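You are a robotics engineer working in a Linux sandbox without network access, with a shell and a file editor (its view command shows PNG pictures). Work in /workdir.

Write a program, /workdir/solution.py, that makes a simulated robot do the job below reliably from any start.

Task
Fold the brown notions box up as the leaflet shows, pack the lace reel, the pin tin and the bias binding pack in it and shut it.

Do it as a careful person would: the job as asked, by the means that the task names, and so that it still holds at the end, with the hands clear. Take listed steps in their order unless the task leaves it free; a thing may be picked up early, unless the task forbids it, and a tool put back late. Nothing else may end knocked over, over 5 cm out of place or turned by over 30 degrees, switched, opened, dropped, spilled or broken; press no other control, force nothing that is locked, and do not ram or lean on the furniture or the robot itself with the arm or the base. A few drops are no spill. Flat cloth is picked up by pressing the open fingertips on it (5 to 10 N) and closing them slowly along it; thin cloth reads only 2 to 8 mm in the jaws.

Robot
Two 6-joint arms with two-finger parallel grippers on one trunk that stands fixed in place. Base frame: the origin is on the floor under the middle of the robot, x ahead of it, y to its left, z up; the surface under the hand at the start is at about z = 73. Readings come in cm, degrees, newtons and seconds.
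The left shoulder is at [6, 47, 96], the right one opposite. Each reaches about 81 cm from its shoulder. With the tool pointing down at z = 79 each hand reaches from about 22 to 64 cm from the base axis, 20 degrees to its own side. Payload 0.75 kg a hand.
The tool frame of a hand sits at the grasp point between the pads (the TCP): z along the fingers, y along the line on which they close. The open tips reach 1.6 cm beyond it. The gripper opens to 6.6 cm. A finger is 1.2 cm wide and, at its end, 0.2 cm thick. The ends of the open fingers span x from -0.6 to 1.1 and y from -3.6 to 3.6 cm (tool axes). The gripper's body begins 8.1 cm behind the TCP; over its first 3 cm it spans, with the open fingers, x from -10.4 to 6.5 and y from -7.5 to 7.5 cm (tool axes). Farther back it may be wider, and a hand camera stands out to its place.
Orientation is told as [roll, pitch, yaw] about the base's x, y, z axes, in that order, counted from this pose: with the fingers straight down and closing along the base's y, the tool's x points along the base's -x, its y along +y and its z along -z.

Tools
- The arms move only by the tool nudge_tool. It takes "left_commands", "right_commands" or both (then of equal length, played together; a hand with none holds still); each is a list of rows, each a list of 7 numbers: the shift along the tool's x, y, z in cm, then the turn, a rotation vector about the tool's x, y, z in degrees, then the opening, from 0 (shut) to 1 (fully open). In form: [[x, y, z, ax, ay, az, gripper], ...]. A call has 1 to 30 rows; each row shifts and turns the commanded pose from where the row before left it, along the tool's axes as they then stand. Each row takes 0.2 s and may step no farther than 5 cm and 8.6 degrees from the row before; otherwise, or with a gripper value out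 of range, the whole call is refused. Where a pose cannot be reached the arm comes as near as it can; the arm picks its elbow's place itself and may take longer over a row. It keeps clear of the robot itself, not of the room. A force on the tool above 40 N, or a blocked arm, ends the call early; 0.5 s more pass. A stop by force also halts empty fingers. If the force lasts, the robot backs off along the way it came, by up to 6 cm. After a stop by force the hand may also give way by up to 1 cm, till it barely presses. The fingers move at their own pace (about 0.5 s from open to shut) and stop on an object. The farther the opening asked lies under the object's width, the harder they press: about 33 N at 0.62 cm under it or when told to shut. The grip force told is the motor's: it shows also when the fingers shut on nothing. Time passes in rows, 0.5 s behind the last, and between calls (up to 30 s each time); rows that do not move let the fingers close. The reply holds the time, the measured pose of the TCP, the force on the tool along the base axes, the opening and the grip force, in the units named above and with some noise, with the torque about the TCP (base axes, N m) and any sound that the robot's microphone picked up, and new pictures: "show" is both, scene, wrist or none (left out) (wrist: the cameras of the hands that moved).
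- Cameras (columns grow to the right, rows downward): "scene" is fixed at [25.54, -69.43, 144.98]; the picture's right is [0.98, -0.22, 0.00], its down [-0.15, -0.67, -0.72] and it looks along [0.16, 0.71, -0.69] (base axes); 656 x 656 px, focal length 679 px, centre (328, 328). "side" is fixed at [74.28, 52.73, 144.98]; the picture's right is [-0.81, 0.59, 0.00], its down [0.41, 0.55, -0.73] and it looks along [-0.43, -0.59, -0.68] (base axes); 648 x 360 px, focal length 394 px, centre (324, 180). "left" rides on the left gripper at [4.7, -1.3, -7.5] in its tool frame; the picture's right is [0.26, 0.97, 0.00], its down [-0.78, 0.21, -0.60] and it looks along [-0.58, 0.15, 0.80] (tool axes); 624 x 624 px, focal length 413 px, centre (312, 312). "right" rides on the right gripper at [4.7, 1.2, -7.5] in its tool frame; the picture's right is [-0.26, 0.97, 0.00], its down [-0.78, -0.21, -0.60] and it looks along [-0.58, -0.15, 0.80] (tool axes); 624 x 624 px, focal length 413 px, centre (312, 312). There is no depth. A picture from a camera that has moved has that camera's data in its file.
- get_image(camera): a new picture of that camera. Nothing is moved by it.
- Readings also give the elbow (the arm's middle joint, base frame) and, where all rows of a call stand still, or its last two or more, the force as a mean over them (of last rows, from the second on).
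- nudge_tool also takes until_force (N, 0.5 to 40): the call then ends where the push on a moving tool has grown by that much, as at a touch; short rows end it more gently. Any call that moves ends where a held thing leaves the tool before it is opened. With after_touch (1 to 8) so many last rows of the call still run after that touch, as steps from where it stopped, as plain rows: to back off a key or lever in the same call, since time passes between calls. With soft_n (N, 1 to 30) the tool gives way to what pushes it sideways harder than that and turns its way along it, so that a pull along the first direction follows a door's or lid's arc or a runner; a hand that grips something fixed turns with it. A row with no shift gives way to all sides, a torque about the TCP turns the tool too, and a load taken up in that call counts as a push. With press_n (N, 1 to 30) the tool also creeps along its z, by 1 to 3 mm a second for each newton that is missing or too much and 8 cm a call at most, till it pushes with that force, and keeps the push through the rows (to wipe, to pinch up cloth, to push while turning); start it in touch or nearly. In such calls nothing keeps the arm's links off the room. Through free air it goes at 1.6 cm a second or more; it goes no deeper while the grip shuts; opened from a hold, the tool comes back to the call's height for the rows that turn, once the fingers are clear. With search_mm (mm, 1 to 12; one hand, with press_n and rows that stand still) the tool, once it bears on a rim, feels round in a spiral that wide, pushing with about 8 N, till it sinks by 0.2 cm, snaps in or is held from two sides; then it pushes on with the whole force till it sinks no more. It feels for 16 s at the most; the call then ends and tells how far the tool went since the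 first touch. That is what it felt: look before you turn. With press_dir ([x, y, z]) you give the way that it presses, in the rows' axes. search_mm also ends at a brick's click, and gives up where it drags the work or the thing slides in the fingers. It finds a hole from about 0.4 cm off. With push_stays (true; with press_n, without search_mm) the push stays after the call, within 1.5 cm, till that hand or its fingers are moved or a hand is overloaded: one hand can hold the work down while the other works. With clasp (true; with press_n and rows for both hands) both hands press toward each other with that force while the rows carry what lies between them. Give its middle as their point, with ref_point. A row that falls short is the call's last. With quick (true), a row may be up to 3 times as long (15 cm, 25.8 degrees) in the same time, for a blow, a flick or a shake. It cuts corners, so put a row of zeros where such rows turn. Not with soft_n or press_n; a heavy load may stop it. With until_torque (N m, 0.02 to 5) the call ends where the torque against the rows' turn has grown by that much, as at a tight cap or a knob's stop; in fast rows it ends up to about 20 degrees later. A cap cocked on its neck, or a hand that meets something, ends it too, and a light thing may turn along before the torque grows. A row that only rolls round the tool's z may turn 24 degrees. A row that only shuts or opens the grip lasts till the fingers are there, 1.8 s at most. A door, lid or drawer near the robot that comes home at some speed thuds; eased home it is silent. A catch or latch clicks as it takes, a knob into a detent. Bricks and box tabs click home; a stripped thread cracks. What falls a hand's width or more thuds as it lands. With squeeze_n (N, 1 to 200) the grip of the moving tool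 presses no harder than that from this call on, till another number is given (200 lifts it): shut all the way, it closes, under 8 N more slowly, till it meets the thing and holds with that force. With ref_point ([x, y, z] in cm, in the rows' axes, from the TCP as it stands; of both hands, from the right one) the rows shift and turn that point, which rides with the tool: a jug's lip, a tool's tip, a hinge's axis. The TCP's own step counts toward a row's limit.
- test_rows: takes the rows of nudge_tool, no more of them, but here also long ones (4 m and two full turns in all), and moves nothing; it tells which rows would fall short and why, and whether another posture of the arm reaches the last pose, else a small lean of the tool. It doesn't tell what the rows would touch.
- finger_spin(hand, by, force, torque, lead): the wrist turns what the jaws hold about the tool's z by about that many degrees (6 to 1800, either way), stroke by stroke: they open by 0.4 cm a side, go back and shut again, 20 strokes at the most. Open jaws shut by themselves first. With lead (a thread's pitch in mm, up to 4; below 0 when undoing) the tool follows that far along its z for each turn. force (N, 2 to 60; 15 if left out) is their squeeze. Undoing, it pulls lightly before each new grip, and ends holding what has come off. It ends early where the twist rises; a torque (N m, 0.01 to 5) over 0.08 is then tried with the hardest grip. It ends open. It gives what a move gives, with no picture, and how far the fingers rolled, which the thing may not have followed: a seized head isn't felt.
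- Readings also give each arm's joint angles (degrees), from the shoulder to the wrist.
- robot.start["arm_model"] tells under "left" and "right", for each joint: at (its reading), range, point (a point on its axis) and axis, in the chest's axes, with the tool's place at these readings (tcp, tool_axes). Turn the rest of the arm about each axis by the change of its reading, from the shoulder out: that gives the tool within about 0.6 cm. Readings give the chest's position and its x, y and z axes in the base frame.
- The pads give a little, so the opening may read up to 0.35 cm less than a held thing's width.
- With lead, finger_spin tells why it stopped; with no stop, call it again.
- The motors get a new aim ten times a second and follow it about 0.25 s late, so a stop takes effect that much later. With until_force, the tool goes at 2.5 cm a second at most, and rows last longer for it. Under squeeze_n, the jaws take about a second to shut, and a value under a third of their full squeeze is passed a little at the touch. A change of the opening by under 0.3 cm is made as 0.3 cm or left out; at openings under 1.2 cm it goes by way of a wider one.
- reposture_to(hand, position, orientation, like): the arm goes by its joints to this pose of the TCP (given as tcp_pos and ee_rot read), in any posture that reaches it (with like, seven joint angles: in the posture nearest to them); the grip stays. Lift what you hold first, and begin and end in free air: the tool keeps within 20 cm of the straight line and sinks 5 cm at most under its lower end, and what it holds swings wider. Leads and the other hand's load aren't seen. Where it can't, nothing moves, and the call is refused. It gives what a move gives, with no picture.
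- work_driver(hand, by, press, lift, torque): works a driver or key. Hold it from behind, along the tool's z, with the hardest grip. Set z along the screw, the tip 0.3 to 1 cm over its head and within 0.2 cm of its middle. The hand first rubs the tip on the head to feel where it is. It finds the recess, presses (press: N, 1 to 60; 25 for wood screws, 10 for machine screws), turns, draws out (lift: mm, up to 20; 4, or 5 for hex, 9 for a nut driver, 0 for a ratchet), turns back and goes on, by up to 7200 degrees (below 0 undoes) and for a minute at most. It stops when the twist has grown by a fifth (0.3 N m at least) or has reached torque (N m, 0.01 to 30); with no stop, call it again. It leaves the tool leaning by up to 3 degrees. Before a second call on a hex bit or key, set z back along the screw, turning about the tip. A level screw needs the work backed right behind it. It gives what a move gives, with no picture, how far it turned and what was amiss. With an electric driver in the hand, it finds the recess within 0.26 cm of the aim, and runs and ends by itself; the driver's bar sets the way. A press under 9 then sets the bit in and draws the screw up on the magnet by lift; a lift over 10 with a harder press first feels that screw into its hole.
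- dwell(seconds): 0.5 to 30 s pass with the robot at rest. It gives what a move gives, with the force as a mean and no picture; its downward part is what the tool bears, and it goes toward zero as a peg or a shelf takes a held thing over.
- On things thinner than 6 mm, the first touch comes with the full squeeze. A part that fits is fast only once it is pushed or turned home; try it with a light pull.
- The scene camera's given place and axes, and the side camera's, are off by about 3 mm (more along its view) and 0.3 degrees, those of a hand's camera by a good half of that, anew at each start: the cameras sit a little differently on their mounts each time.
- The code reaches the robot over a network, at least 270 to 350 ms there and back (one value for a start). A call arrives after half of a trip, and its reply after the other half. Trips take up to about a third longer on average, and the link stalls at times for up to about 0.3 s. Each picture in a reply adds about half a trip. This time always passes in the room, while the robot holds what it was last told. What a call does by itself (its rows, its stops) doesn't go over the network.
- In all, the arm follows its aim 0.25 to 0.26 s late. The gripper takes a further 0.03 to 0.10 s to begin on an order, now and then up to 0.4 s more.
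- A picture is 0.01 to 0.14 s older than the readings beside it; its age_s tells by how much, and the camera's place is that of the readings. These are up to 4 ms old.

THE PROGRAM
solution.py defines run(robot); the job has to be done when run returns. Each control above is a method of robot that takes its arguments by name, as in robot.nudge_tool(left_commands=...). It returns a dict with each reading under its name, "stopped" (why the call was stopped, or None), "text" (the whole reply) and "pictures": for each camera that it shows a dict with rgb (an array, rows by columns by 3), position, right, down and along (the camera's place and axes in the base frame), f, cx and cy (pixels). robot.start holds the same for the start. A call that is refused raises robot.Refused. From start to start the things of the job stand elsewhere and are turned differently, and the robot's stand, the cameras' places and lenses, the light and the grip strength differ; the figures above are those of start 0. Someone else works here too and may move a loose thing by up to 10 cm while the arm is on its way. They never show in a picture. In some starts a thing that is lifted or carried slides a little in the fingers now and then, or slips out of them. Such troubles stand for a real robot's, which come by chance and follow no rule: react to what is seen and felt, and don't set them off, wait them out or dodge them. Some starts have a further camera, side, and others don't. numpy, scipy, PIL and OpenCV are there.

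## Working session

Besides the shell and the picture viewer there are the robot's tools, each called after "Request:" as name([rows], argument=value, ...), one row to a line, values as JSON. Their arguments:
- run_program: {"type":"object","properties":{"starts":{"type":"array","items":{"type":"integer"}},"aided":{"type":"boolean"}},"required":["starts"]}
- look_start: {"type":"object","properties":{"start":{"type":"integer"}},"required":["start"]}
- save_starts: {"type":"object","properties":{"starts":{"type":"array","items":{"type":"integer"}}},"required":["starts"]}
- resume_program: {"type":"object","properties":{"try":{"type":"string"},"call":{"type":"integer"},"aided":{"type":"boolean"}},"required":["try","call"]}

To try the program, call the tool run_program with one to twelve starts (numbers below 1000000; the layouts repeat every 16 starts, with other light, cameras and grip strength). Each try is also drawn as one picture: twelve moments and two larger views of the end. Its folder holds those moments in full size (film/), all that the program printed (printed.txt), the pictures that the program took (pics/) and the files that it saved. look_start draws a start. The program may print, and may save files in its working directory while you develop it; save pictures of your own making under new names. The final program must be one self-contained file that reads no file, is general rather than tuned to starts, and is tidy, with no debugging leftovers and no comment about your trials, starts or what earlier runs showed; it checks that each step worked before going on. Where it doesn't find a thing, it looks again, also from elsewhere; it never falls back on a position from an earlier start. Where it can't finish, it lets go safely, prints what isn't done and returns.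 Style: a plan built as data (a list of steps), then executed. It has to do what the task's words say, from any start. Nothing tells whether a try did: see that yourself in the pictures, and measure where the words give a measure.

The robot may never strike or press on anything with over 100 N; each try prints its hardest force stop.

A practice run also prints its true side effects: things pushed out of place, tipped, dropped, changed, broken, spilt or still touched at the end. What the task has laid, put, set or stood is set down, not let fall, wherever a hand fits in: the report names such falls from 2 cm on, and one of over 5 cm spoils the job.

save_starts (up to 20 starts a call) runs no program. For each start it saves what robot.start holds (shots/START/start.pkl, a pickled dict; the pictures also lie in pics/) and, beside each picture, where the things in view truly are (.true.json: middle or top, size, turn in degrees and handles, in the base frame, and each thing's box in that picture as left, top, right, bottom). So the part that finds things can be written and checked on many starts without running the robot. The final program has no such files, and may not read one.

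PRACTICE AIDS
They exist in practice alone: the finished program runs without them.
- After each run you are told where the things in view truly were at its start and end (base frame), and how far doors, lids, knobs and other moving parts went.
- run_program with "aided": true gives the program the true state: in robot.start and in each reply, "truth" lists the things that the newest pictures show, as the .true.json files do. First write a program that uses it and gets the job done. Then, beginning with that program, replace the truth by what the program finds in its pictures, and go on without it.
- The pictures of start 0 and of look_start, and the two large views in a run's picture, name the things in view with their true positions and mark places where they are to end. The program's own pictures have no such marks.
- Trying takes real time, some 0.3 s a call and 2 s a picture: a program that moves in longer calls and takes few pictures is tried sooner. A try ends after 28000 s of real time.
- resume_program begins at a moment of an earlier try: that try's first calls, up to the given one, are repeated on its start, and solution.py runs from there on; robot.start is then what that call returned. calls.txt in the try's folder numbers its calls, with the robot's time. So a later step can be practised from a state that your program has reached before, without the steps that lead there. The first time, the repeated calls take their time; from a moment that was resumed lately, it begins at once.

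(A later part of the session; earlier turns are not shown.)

```bash
cd /workdir
ls runs/062_start9/pics | tail -8; python3 - <<'E'
from PIL import Image
import glob
fs=sorted(glob.glob('/workdir/runs/062_start9/pics/*.png'))[-2:]
ims=[Image.open(f).convert('RGB') for f in fs]
W=sum(i.width for i in ims); o=Image.new('RGB',(W,max(i.height for i in ims))); x=0
for i in ims: o.paste(i,(x,0)); x+=i.width
o.save('/workdir/tmp/s.png')
E
cat dev/fit0.py dev/fitlib.py dev/an3.py
```

```text
284_right.json
284_right.png
286_right.json
286_right.png
289_right.json
289_right.png
292_scene.json
292_scene.png
import numpy as np,cv2,pickle,sys
from scipy.spatial.transform import Rotation as Rot
from scipy.optimize import least_squares
from scipy.ndimage import map_coordinates
from PIL import Image
np.set_printoptions(precision=2, suppress=True, linewidth=200)
HALF=[(6.6,28.5),(7.7,24.5),(8.2,24.5),(8.2,23.7),(12.2,22.2),(12.2,16.5),(11.4,14.8),(10.4,13.4),(9.3,12.5),(8.2,12.1),(8.2,11.7),(8.8,11.7),(8.8,12),(12.3,12),(13.3,10.1),(13.3,6.6),(13.45,6.6),(13.45,-6.6),(13.3,-6.6),(13.3,-10.5),(12.3,-12.5),(8.8,-12.5),(8.8,-11.7),(8.3,-11.7),(8.1,-17.1),(6.6,-17.1),(6.4,-17.4),(3.2,-17.4),(3,-17.1)]
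def outline(H):
    H=np.array(H); return np.vstack([H,(H*[-1,1])[::-1]])
def samples(O,ds=.3):
    P=[];N=[];I=[]
    for i,(a,b) in enumerate(zip(O,np.roll(O,-1,0))):
        L=np.linalg.norm(b-a)
        if L<.9: continue
        for t in np.arange(.3,L-.25,ds):
            P.append(a+(b-a)*t/L); d=(b-a)/L; N.append([-d[1],d[0]]); I.append(i)
    return np.array(P),np.array(N),np.array(I)
def camT(c):
    R=np.column_stack([c['right'],c['down'],c['along']]); return np.array(c['position'],float),Rot.from_matrix(R).as_matrix()
def pr(c,p,R,P):
    d=(P-p)@R; return d[...,:2]/d[...,2:]*c['f']+[c['cx']-.5,c['cy']-.5]
def cardness(rgb):
    a=cv2.GaussianBlur(rgb.astype(np.float32),(0,0),.7)
    return (a[...,0]-a[...,1]*.5-a[...,2]*.5)/(a.sum(2)/3+20)
def fit(c,ctr,yaw,H=HALF,z=73.2):
    P,N,I=samples(outline(H)); B=Rot.from_euler('z',yaw,degrees=True).as_matrix()
    W=np.c_[P,np.zeros(len(P))]@B.T+[ctr[0],ctr[1],z]; WN=np.c_[N,np.zeros(len(P))]@B.T
    p0,R0=camT(c); x=np.zeros(6); C=cardness(c['rgb']); G=cv2.GaussianBlur(c['rgb'].astype(np.float32),(0,0),.7)
    def T(x): return p0+x[:3],Rot.from_rotvec(x[3:],degrees=True).as_matrix()@R0
    for rad in(40,25,12,6,4,3):
        q=pr(c,*T(x),W); n=pr(c,*T(x),W+.05*WN)-q; n/=np.linalg.norm(n,axis=1)[:,None]
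        s=np.arange(-rad-5,rad+5.01,.5); S=q[:,None]+n[:,None]*s[None,:,None]
        sm=lambda A:map_coordinates(A,[S[...,1],S[...,0]],order=1,cval=np.nan)
        v=sm(C); gr=sm(G[...,1]-G[...,0]); r=sm(G[...,0])
        k=np.arange(10,len(s)-10); sc=(r[:,k-1]-r[:,k+1]); good=(v[:,k-8]>.05)&(gr[:,k+9]>4)
        sc=np.where(good,np.nan_to_num(sc),0); j=sc.argmax(1); ok=sc.max(1)>5
        e=q+n*s[k][j][:,None]
        f=lambda x:np.r_[((pr(c,*T(x),W[ok])-e[ok])*n[ok]).sum(1),x[:3]/3,x[3:]/8]
        x=least_squares(f,x,loss='cauchy',f_scale=max(.7,rad/6)).x
    res=f(x)[:-6]
    return x,T(x),ok,res,I
if __name__=='__main__':
    L=pickle.load(open('runs/003_start4/log.pkl','rb')); ims=[]; out=[]
    for d in L[1:]:
        h=list(d['pictures'])[0]; c=d['pictures'][h]
        x,(p,R),ok,res,I=fit(c,[48.43,-3.0],1.2)
        p0,R0=camT(c); tcp=np.array(d[h+'_tcp_pos']); dt=p+R@R0.T@(tcp-p0)-tcp
        print(h,np.array(d[h+'_joint angles']),'dtcp',dt,'drot',x[3:],ok.sum(),np.round(np.median(abs(res)),2))
        out.append((h,c,p,R,ok.sum(),np.median(abs(res))))
        im=c['rgb'].copy(); O=outline(HALF); B=Rot.from_euler('z',1.2,degrees=True).as_matrix()
        q=pr(c,p,R,np.c_[O,np.zeros(len(O))]@B.T+[48.43,-3,73.2]); cv2.polylines(im,[np.int32(q*16)],True,(255,0,255),1,cv2.LINE_AA,4); ims.append(cv2.resize(im,(312,312),interpolation=cv2.INTER_AREA))
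    Image.fromarray(np.vstack([np.hstack(ims[i:i+6]) for i in(0,6,12)])).save('tmp/a.png'); pickle.dump(out,open('tmp/fits.pkl','wb'))
from scipy.optimize import least_squares
from scipy.ndimage import map_coordinates
np.set_printoptions(precision=2, suppress=True, linewidth=200)
HALF=[(6.6,28.5),(7.7,24.5),(8.2,24.5),(8.2,23.7),(12.2,22.2),(12.2,16.5),(11.4,14.8),(10.4,13.4),(9.3,12.5),(8.2,12.1),(8.2,11.7),(8.8,11.7),(8.8,12),(12.3,12),(13.3,10.1),(13.3,6.6),(13.45,6.6),(13.45,-6.6),(13.3,-6.6),(13.3,-10.5),(12.3,-12.5),(8.8,-12.5),(8.8,-11.7),(8.3,-11.7),(8.1,-17.1),(6.6,-17.1),(6.4,-17.4),(3.2,-17.4),(3,-17.1)]
def outline(H):
    H=np.array(H); return np.vstack([H,(H*[-1,1])[::-1]])
def samples(O,ds=.3):
    P=[];N=[];I=[]
    for i,(a,b) in enumerate(zip(O,np.roll(O,-1,0))):
        L=np.linalg.norm(b-a)
        if L<.9: continue
        for t in np.arange(.3,L-.25,ds):
            P.append(a+(b-a)*t/L); d=(b-a)/L; N.append([-d[1],d[0]]); I.append(i)
    return np.array(P),np.array(N),np.array(I)
def camT(c):
    R=np.column_stack([c['right'],c['down'],c['along']]); return np.array(c['position'],float),Rot.from_matrix(R).as_matrix()
def pr(c,p,R,P):
    d=(P-p)@R; return d[...,:2]/d[...,2:]*c['f']+[c['cx']-.5,c['cy']-.5]
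def cardness(rgb):
    a=cv2.GaussianBlur(rgb.astype(np.float32),(0,0),.7)
    return (a[...,0]-a[...,1]*.5-a[...,2]*.5)/(a.sum(2)/3+20)
def fit(c,ctr,yaw,H=HALF,z=73.2):
    P,N,I=samples(outline(H)); B=Rot.from_euler('z',yaw,degrees=True).as_matrix()
    W=np.c_[P,np.zeros(len(P))]@B.T+[ctr[0],ctr[1],z]; WN=np.c_[N,np.zeros(len(P))]@B.T
    p0,R0=camT(c); x=np.zeros(6); C=cardness(c['rgb']); G=cv2.GaussianBlur(c['rgb'].astype(np.float32),(0,0),.7)
    def T(x): return p0+x[:3],Rot.from_rotvec(x[3:],degrees=True).as_matrix()@R0
    for rad in(40,25,12,6,4,3):
        q=pr(c,*T(x),W); n=pr(c,*T(x),W+.05*WN)-q; n/=np.linalg.norm(n,axis=1)[:,None]
        s=np.arange(-rad-5,rad+5.01,.5); S=q[:,None]+n[:,None]*s[None,:,None]
        sm=lambda A:map_coordinates(A,[S[...,1],S[...,0]],order=1,cval=np.nan)
        v=sm(C); gr=sm(G[...,1]-G[...,0]); r=sm(G[...,0])
        k=np.arange(10,len(s)-10); sc=(r[:,k-1]-r[:,k+1]); good=(v[:,k-8]>.05)&(gr[:,k+9]>4)
        sc=np.where(good,np.nan_to_num(sc),0); j=sc.argmax(1); ok=sc.max(1)>5
        e=q+n*s[k][j][:,None]
        f=lambda x:np.r_[((pr(c,*T(x),W[ok])-e[ok])*n[ok]).sum(1),x[:3]/3,x[3:]/8]
        x=least_squares(f,x,loss='cauchy',f_scale=max(.7,rad/6)).x
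    res=f(x)[:-6]
    return x,T(x),ok,res,I
import sys;sys.path.insert(0,'dev')
from kin import *;from base import *;from fit0 import *
D=pickle.load(open('tmp/D.pkl','rb'))
def edges(d,H,rad=3):
    c=d['im'];P,N,I=samples(outline(H),.25);B=Rz(d['box'][2])
    W=np.c_[P,np.zeros(len(P))]@B.T+[*d['box'][:2],73.3];WN=np.c_[N,np.zeros(len(P))]@B.T
    q=pr(c,d['p'],d['R'],W);T=np.cross(WN,[0,0,1]);t=pr(c,d['p'],d['R'],W+.05*T)-q;n0=pr(c,d['p'],d['R'],W+.05*WN)-q
    n=np.c_[t[:,1],-t[:,0]];n/=np.linalg.norm(n,axis=1)[:,None];n*=np.sign((n*n0).sum(1))[:,None]
    G=cv2.GaussianBlur(c['rgb'].astype(np.float32),(0,0),.6)
    s=np.arange(-rad-6,rad+6.01,.25);S=q[:,None]+n[:,None]*s[None,:,None]
    sm=lambda A:map_coordinates(A,[S[...,1],S[...,0]],order=1,cval=np.nan)
    r=sm(G[...,0]);g=sm(G[...,1]);bl=sm(G[...,2]);k=np.arange(24,len(s)-24)
    gr=np.nan_to_num(r[:,k-2]-r[:,k+2]);ok=(r[:,8]-bl[:,8]>10)&(g[:,-1]-r[:,-1]>6)&(gr.max(1)>12)&(((W-d['p'])@d['R'])[:,2]>3)
    w=np.clip(gr-.5*gr.max(1)[:,None],0,None);off=(w*s[k]).sum(1)/(w.sum(1)+1e-9)
    return P[ok],N[ok],I[ok],W[ok],WN[ok],(q+n*off[:,None])[ok],n[ok]
H=np.array(HALF);nH=len(H);O=outline(H);delta=np.zeros(nH*2)
def eid(I): return np.where(I<nH-1,I,np.where(I==nH-1,nH-1,np.where(I==2*nH-1,nH,2*nH-2-I)))
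for it in range(4):
    A=[];Y=[]
    for d in D:
        P,N,I,W,WN,e,n=edges(d,H);E=eid(I);W2=W+WN*delta[E][:,None];c=d['im']
        f=lambda x:((pr(c,d['p']+x[:3],rv(x[3:])@d['R'],W2)-e)*n).sum(1)
        r=least_squares(f,np.zeros(6),loss='cauchy',f_scale=.3);x=r.x;res=f(x)
        d['p']=d['p']+x[:3];d['R']=rv(x[3:])@d['R'];d['med']=np.median(abs(res));d['obs']=(W2,e,n,res)
        J=np.array([(f(np.eye(6)[k]*1e-4+x*0)-f(x*0))/1e-4 for k in range(6)]).T
        g=((pr(c,d['p'],d['R'],W2+.01*WN)-pr(c,d['p'],d['R'],W2))*n).sum(1)/.01
        M=np.zeros((len(E),2*nH));M[np.arange(len(E)),E]=g;w=1/np.sqrt(1+(res/.3)**2)
        J*=w[:,None];M*=w[:,None];Q=np.linalg.qr(J)[0];A.append(M-Q@(Q.T@M));Y.append(-(res*w-Q@(Q.T@(res*w))))
        d['sd']=np.sqrt(np.diag(np.linalg.inv(J.T@J)))*.3
    A=np.vstack(A+[np.eye(2*nH)*10]);Y=np.concatenate(Y+[-delta*10]);delta+=np.linalg.lstsq(A,Y,rcond=None)[0]
    print(np.median([d['med'] for d in D]))
for i in range(nH+1):
    if abs(delta[i])>1e-4: print(O[i if i<nH else -1],O[(i+1) if i<nH else 0],round(delta[i],3),end=' | ')
pickle.dump(D,open('tmp/D2.pkl','wb'))
print()
# error model
def grav(h,q):
    p,R,P,A=chain(h,q);ms=[(1,(P[1]+P[2])/2,.8),(2,(P[2]+P[4])/2,.7),(4,P[4]+R[:,2]*7,.9)];t=np.zeros(6)
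    for j in range(6):
        for k,c,m in ms:
            if j<=k or k==4: t[j]+=np.cross((c-P[j])/100,[0,0,-9.81*m])@A[j]
    return t
for d in D:
    h=d['h'];d['q']=qread(h,d['rd']);p0,Rc=camT(d['im']);d['T0']=(p0,Rc);d['g']=grav(h,d['q']);d['e']=ik(h,*d['cmd'])-d['q']
def resid(G,x,use):
    out=[]
    for d in G:
        h=d['h'];dq=x[:6].copy()
        if use>0: dq+=x[12:18]*d['g']
        if use>1: dq+=x[18:24]*np.tanh(d['g']/.1)
        p,R=fk(h,d['q']);p2,R2=fk(h,d['q']+dq);p0,Rc=d['T0']
        pc=p2+R2@(R.T@(p0-p)+x[6:9]);Rc2=R2@rv(x[9:12])@R.T@Rc
        W,e,n,res=d['obs'];k=abs(res)<.6
        out.append(((pr(d['im'],pc,Rc2,W[k])-e[k])*n[k]).sum(1)[::4])
    return out
for st in(4,9):
  for h in SIDE:
    G=[d for d in D if d['st']==st and d['h']==h and d['med']<.3]
    for use in(0,1,2):
        r=least_squares(lambda x:np.r_[np.concatenate(resid(G,x,use)),x[:6]/1,x[6:9]/.07,x[9:12]/.07,x[12:]*1],np.zeros(24),loss='soft_l1');x=r.x
        print(st,h,len(G),use,'rms',np.array([np.sqrt(np.mean(a*a)) for a in resid(G,x,use)]).round(1) if use else '','\n   off',x[:6],'cam',x[6:12],'sag',x[12:18],'play',x[18:24])
```

View /workdir/tmp/s.png

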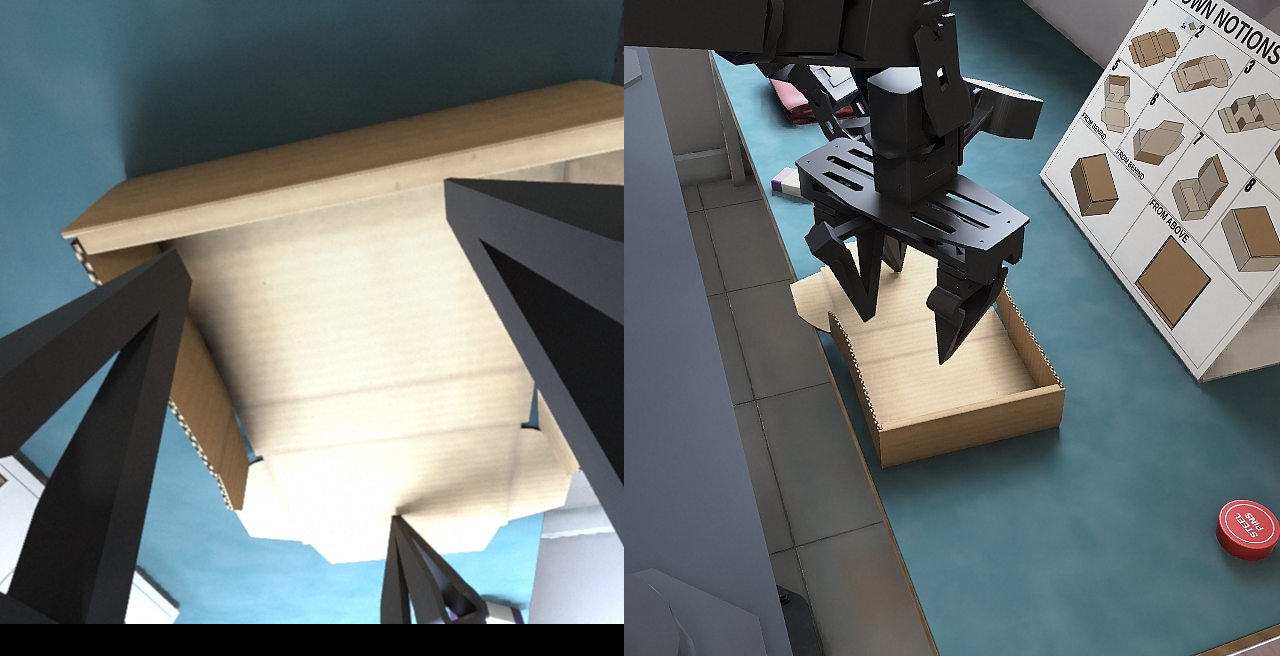

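```bash
cd /workdir; cut -c1-260 runs/048_start9/printed.txt | tail -32; grep -h "robot's body\|other arm" runs/*/printed.txt | cut -c1-330 | sort | uniq | head -12
```

```text
#34 t=244 r e=[ 0.16 -0.24 -0.02] er=[-0.3  0.  -0.4] F=[3. 1. 1.] w=0.18 g=30.0
   turned [35] [38.7, -18.3, 73.1] -1.0 0 LS=86 LF=152 RF=80 LB=-7
   done [37] [38.7, -18.3, 73.2] -1.0 0 LS=82 LF=81 RF=80
  ear LB (np.float64(-1.0000000000000002), -1)
   held [42] [38.7, -18.3, 73.2] -1.0 0 LS=85 RS=83 LF=81 LB=-1 RB=-7
   TXT ['right hand out of reach, approached as far as the arm can: row 3 (row 3: the arm would meet the other arm; short by 0.6 cm and 8.0 degrees)']
#43 t=259 r e=[-1.24  8.07 -0.04] er=[-10.5   0.1 143.9] F=[-2. -5.  2.] w=0.18 g=30.3
   turned [44] [38.7, -18.3, 73.2] -1.0 0 LS=85 RS=83 LF=81 LB=7 RB=-7
   done [46] [39.0, -18.3, 73.2] -1.0 0 LS=76 RS=83 LF=81 LB=-15 RB=-7 BW=-1 LID=1
  ear RB (np.float64(1.0), -1)
   TXT ["right hand out of reach, approached as far as the arm can: row 5 (row 5: the arm would meet the robot's body; short by 0.7 cm and 4.0 degrees)", "stopped in row 5 (right hand): the arm was blocked (arm near the robot's body); the commanded pose is now
Traceback (most recent call last):
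  File "solution.py", line 375, in run
    for k in('RF','LF','LB','RB'): b.ear(h,k)
                                   ~~~~~^^^^^
  File "solution.py", line 310, in ear
    s.travel(h,P(0,4.5,4),z=83); G(P(0,4.5),*[P(0)]*4,step=1.5,log=0); s.peek(h,'held')
    ~~~~~~~~^^^^^^^^^^^^^^^^^^^
  File "solution.py", line 219, in travel
    if q[2]>w[0][2]+.01: s.go(**{h:[w[:3]]},log=0)
                         ~~~~^^^^^^^^^^^^^^^^^^^^^
  File "solution.py", line 147, in go
    a=s.arm[h]; rows[h].append(a.row(q1+(q2-q1)*k/n if joint else a.solve(p+(p2-p)*k/n,R@rv(d*k/n)),g,w1+(w2-w1)*k/n))
                                                                  ~~~~~~~^^^^^^^^^^^^^^^^^^^^^^^^^^
  File "solution.py", line 116, in solve
    if q is None or (q<LO+1).any() or (q>HI-1).any() or q[2]<20: raise RuntimeError(f'unreachable {a.h} {p} {q}')
                                                                 ^^^^^^^^^^^^^^^^^^^^^^^^^^^^^^^^^^^^^^^^^^^^^^^^
RuntimeError: unreachable right [40.48 -7.83 81.34] [  48.84   41.8    74.09   -0.6    61.93 -175.96]
   TXT ["right hand out of reach, approached as far as the arm can: row 1 (row 1: the arm would meet the robot's body; short by 0.8 cm and 1.0 degrees)"]
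   TXT ["right hand out of reach, approached as far as the arm can: row 10 (row 10: the arm would meet the robot's body; short by 0.5 cm and 2.0 degrees)"]
   TXT ["right hand out of reach, approached as far as the arm can: row 3 (row 3: the arm would meet the robot's body; short by 0.8 cm and 0.0 degrees)"]
   TXT ["right hand out of reach, approached as far as the arm can: row 5 (row 5: the arm would meet the robot's body; short by 0.7 cm and 4.0 degrees)", "stopped in row 5 (right hand): the arm was blocked (arm near the robot's body); the commanded pose is now the measured one"]
   TXT ['right hand out of reach, approached as far as the arm can: row 1 (row 1: the arm would meet the other arm; short by 0.5 cm and 0.0 degrees)']
   TXT ['right hand out of reach, approached as far as the arm can: row 1 (row 1: the arm would meet the other arm; short by 1.2 cm and 1.0 degrees)']
   TXT ['right hand out of reach, approached as far as the arm can: row 3 (row 3: the arm would meet the other arm; short by 0.6 cm and 8.0 degrees)']
   TXT ['stopped in row 1 (right hand): the force on the tool passed its limit at 40 N (the readings are from after the stop) (hand on the other arm); the commanded pose is now the measured one']
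```

```bash
cd /workdir; python3 - <<'E'
from PIL import Image
import glob
fs=['start0/pics/000_scene.png']+sorted(glob.glob('shots/[0-9]*/pics/*side.png'))[:3]
print(fs)
import numpy as np
o=Image.new('RGB',(1310,1090))
o.paste(Image.open(fs[0]).convert('RGB'),(0,0))
for i,f in enumerate(fs[1:]): o.paste(Image.open(f).convert('RGB').resize((648,360)),(660,i*362))
o.paste(Image.open('runs/062_start9/film/11_404s.png' if glob.glob('runs/062_start9/film/11_404s.png') else sorted(glob.glob('runs/062_start9/film/*'))[-1]).convert('RGB').resize((570,428)),(0,660))
o.save('tmp/s.png')
E
```

```text
['start0/pics/000_scene.png', 'shots/0/pics/000_side.png', 'shots/1/pics/000_side.png', 'shots/10/pics/000_side.png']
```

View /workdir/tmp/s.png

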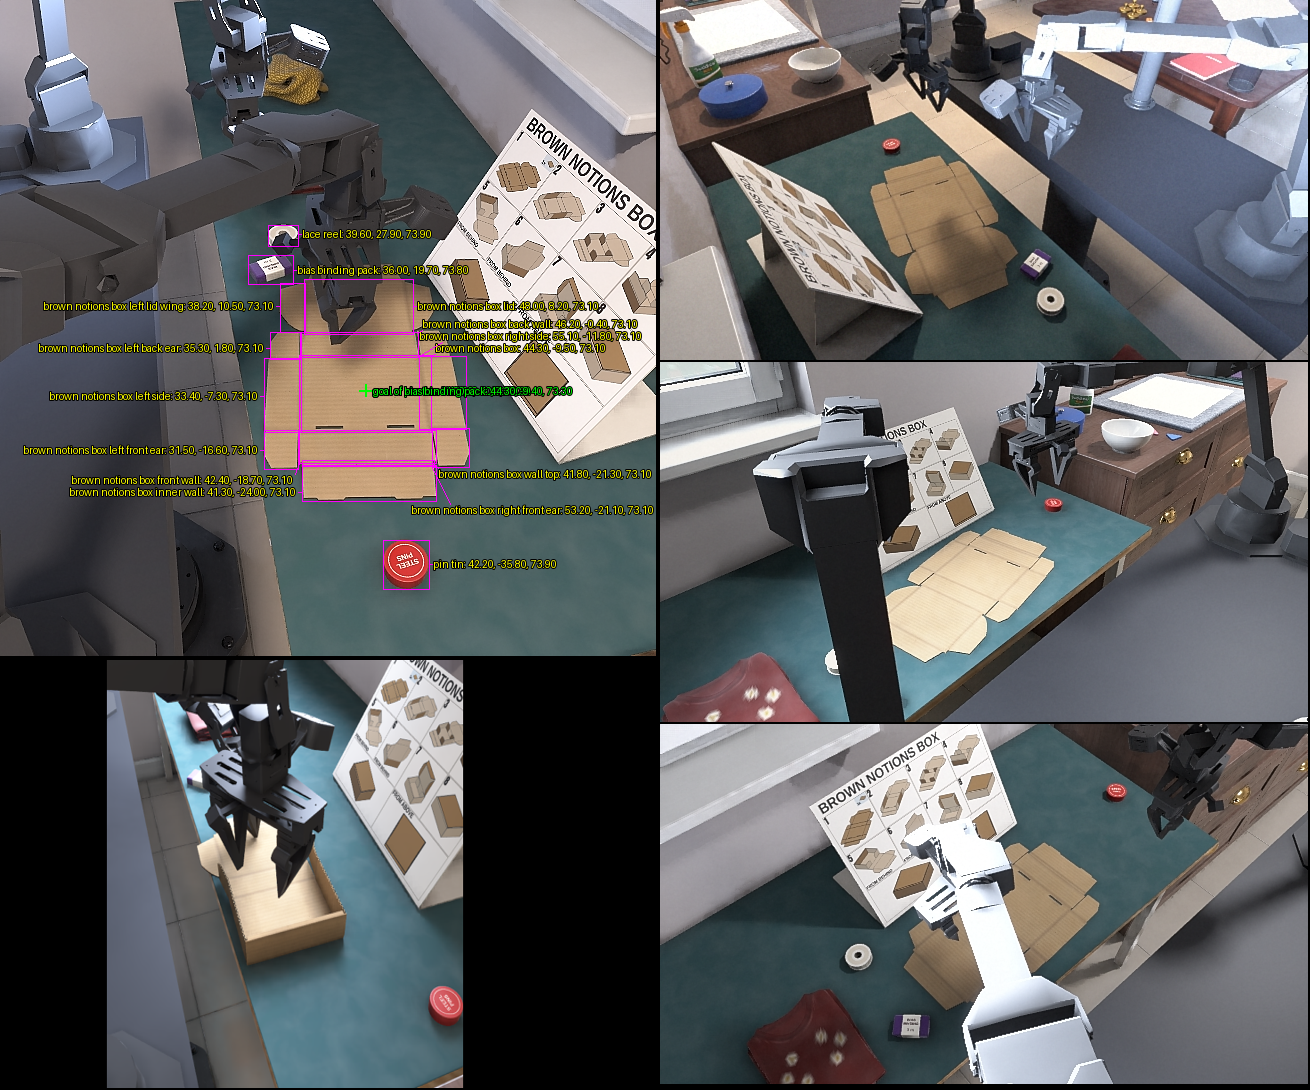

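```bash
cd /workdir && ls && ls dev && wc -l dev/*.py
```

```text
dev
lib0.py
mk.sh
pics
plot.py
runs
sheet.py
shots
solution.py
start0
tmp
an1.py
an2.py
an3.py
an4.py
base.py
box.py
e1.py
e10.py
e11.py
e12.py
e13.py
e14.py
e15.py
e16.py
e17.py
e18.py
e19.py
e2.py
e20.py
e21.py
e22.py
e23.py
e24.py
e25.py
e26.py
e27.py
e28.py
e29.py
e3.py
e30.py
e4.py
e5.py
e6.py
e7.py
e8.py
e9.py
fit0.py
fitlib.py
h1.py
kin.py
mot.py
ops.py
   30 dev/an1.py
   25 dev/an2.py
   61 dev/an3.py
   11 dev/an4.py
   63 dev/base.py
   15 dev/box.py
   29 dev/e1.py
   23 dev/e10.py
   33 dev/e11.py
   19 dev/e12.py
    7 dev/e13.py
    3 dev/e14.py
   20 dev/e15.py
   21 dev/e16.py
   12 dev/e17.py
   13 dev/e18.py
   22 dev/e19.py
   27 dev/e2.py
    3 dev/e20.py
    3 dev/e21.py
   20 dev/e22.py
    9 dev/e23.py
   16 dev/e24.py
   24 dev/e25.py
   22 dev/e26.py
   36 dev/e27.py
   38 dev/e28.py
   38 dev/e29.py
   18 dev/e3.py
    9 dev/e30.py
   24 dev/e4.py
   10 dev/e5.py
   18 dev/e6.py
   27 dev/e7.py
   14 dev/e8.py
   17 dev/e9.py
   52 dev/fit0.py
   38 dev/fitlib.py
    8 dev/h1.py
   35 dev/kin.py
   87 dev/mot.py
  176 dev/ops.py
 1176 total
```

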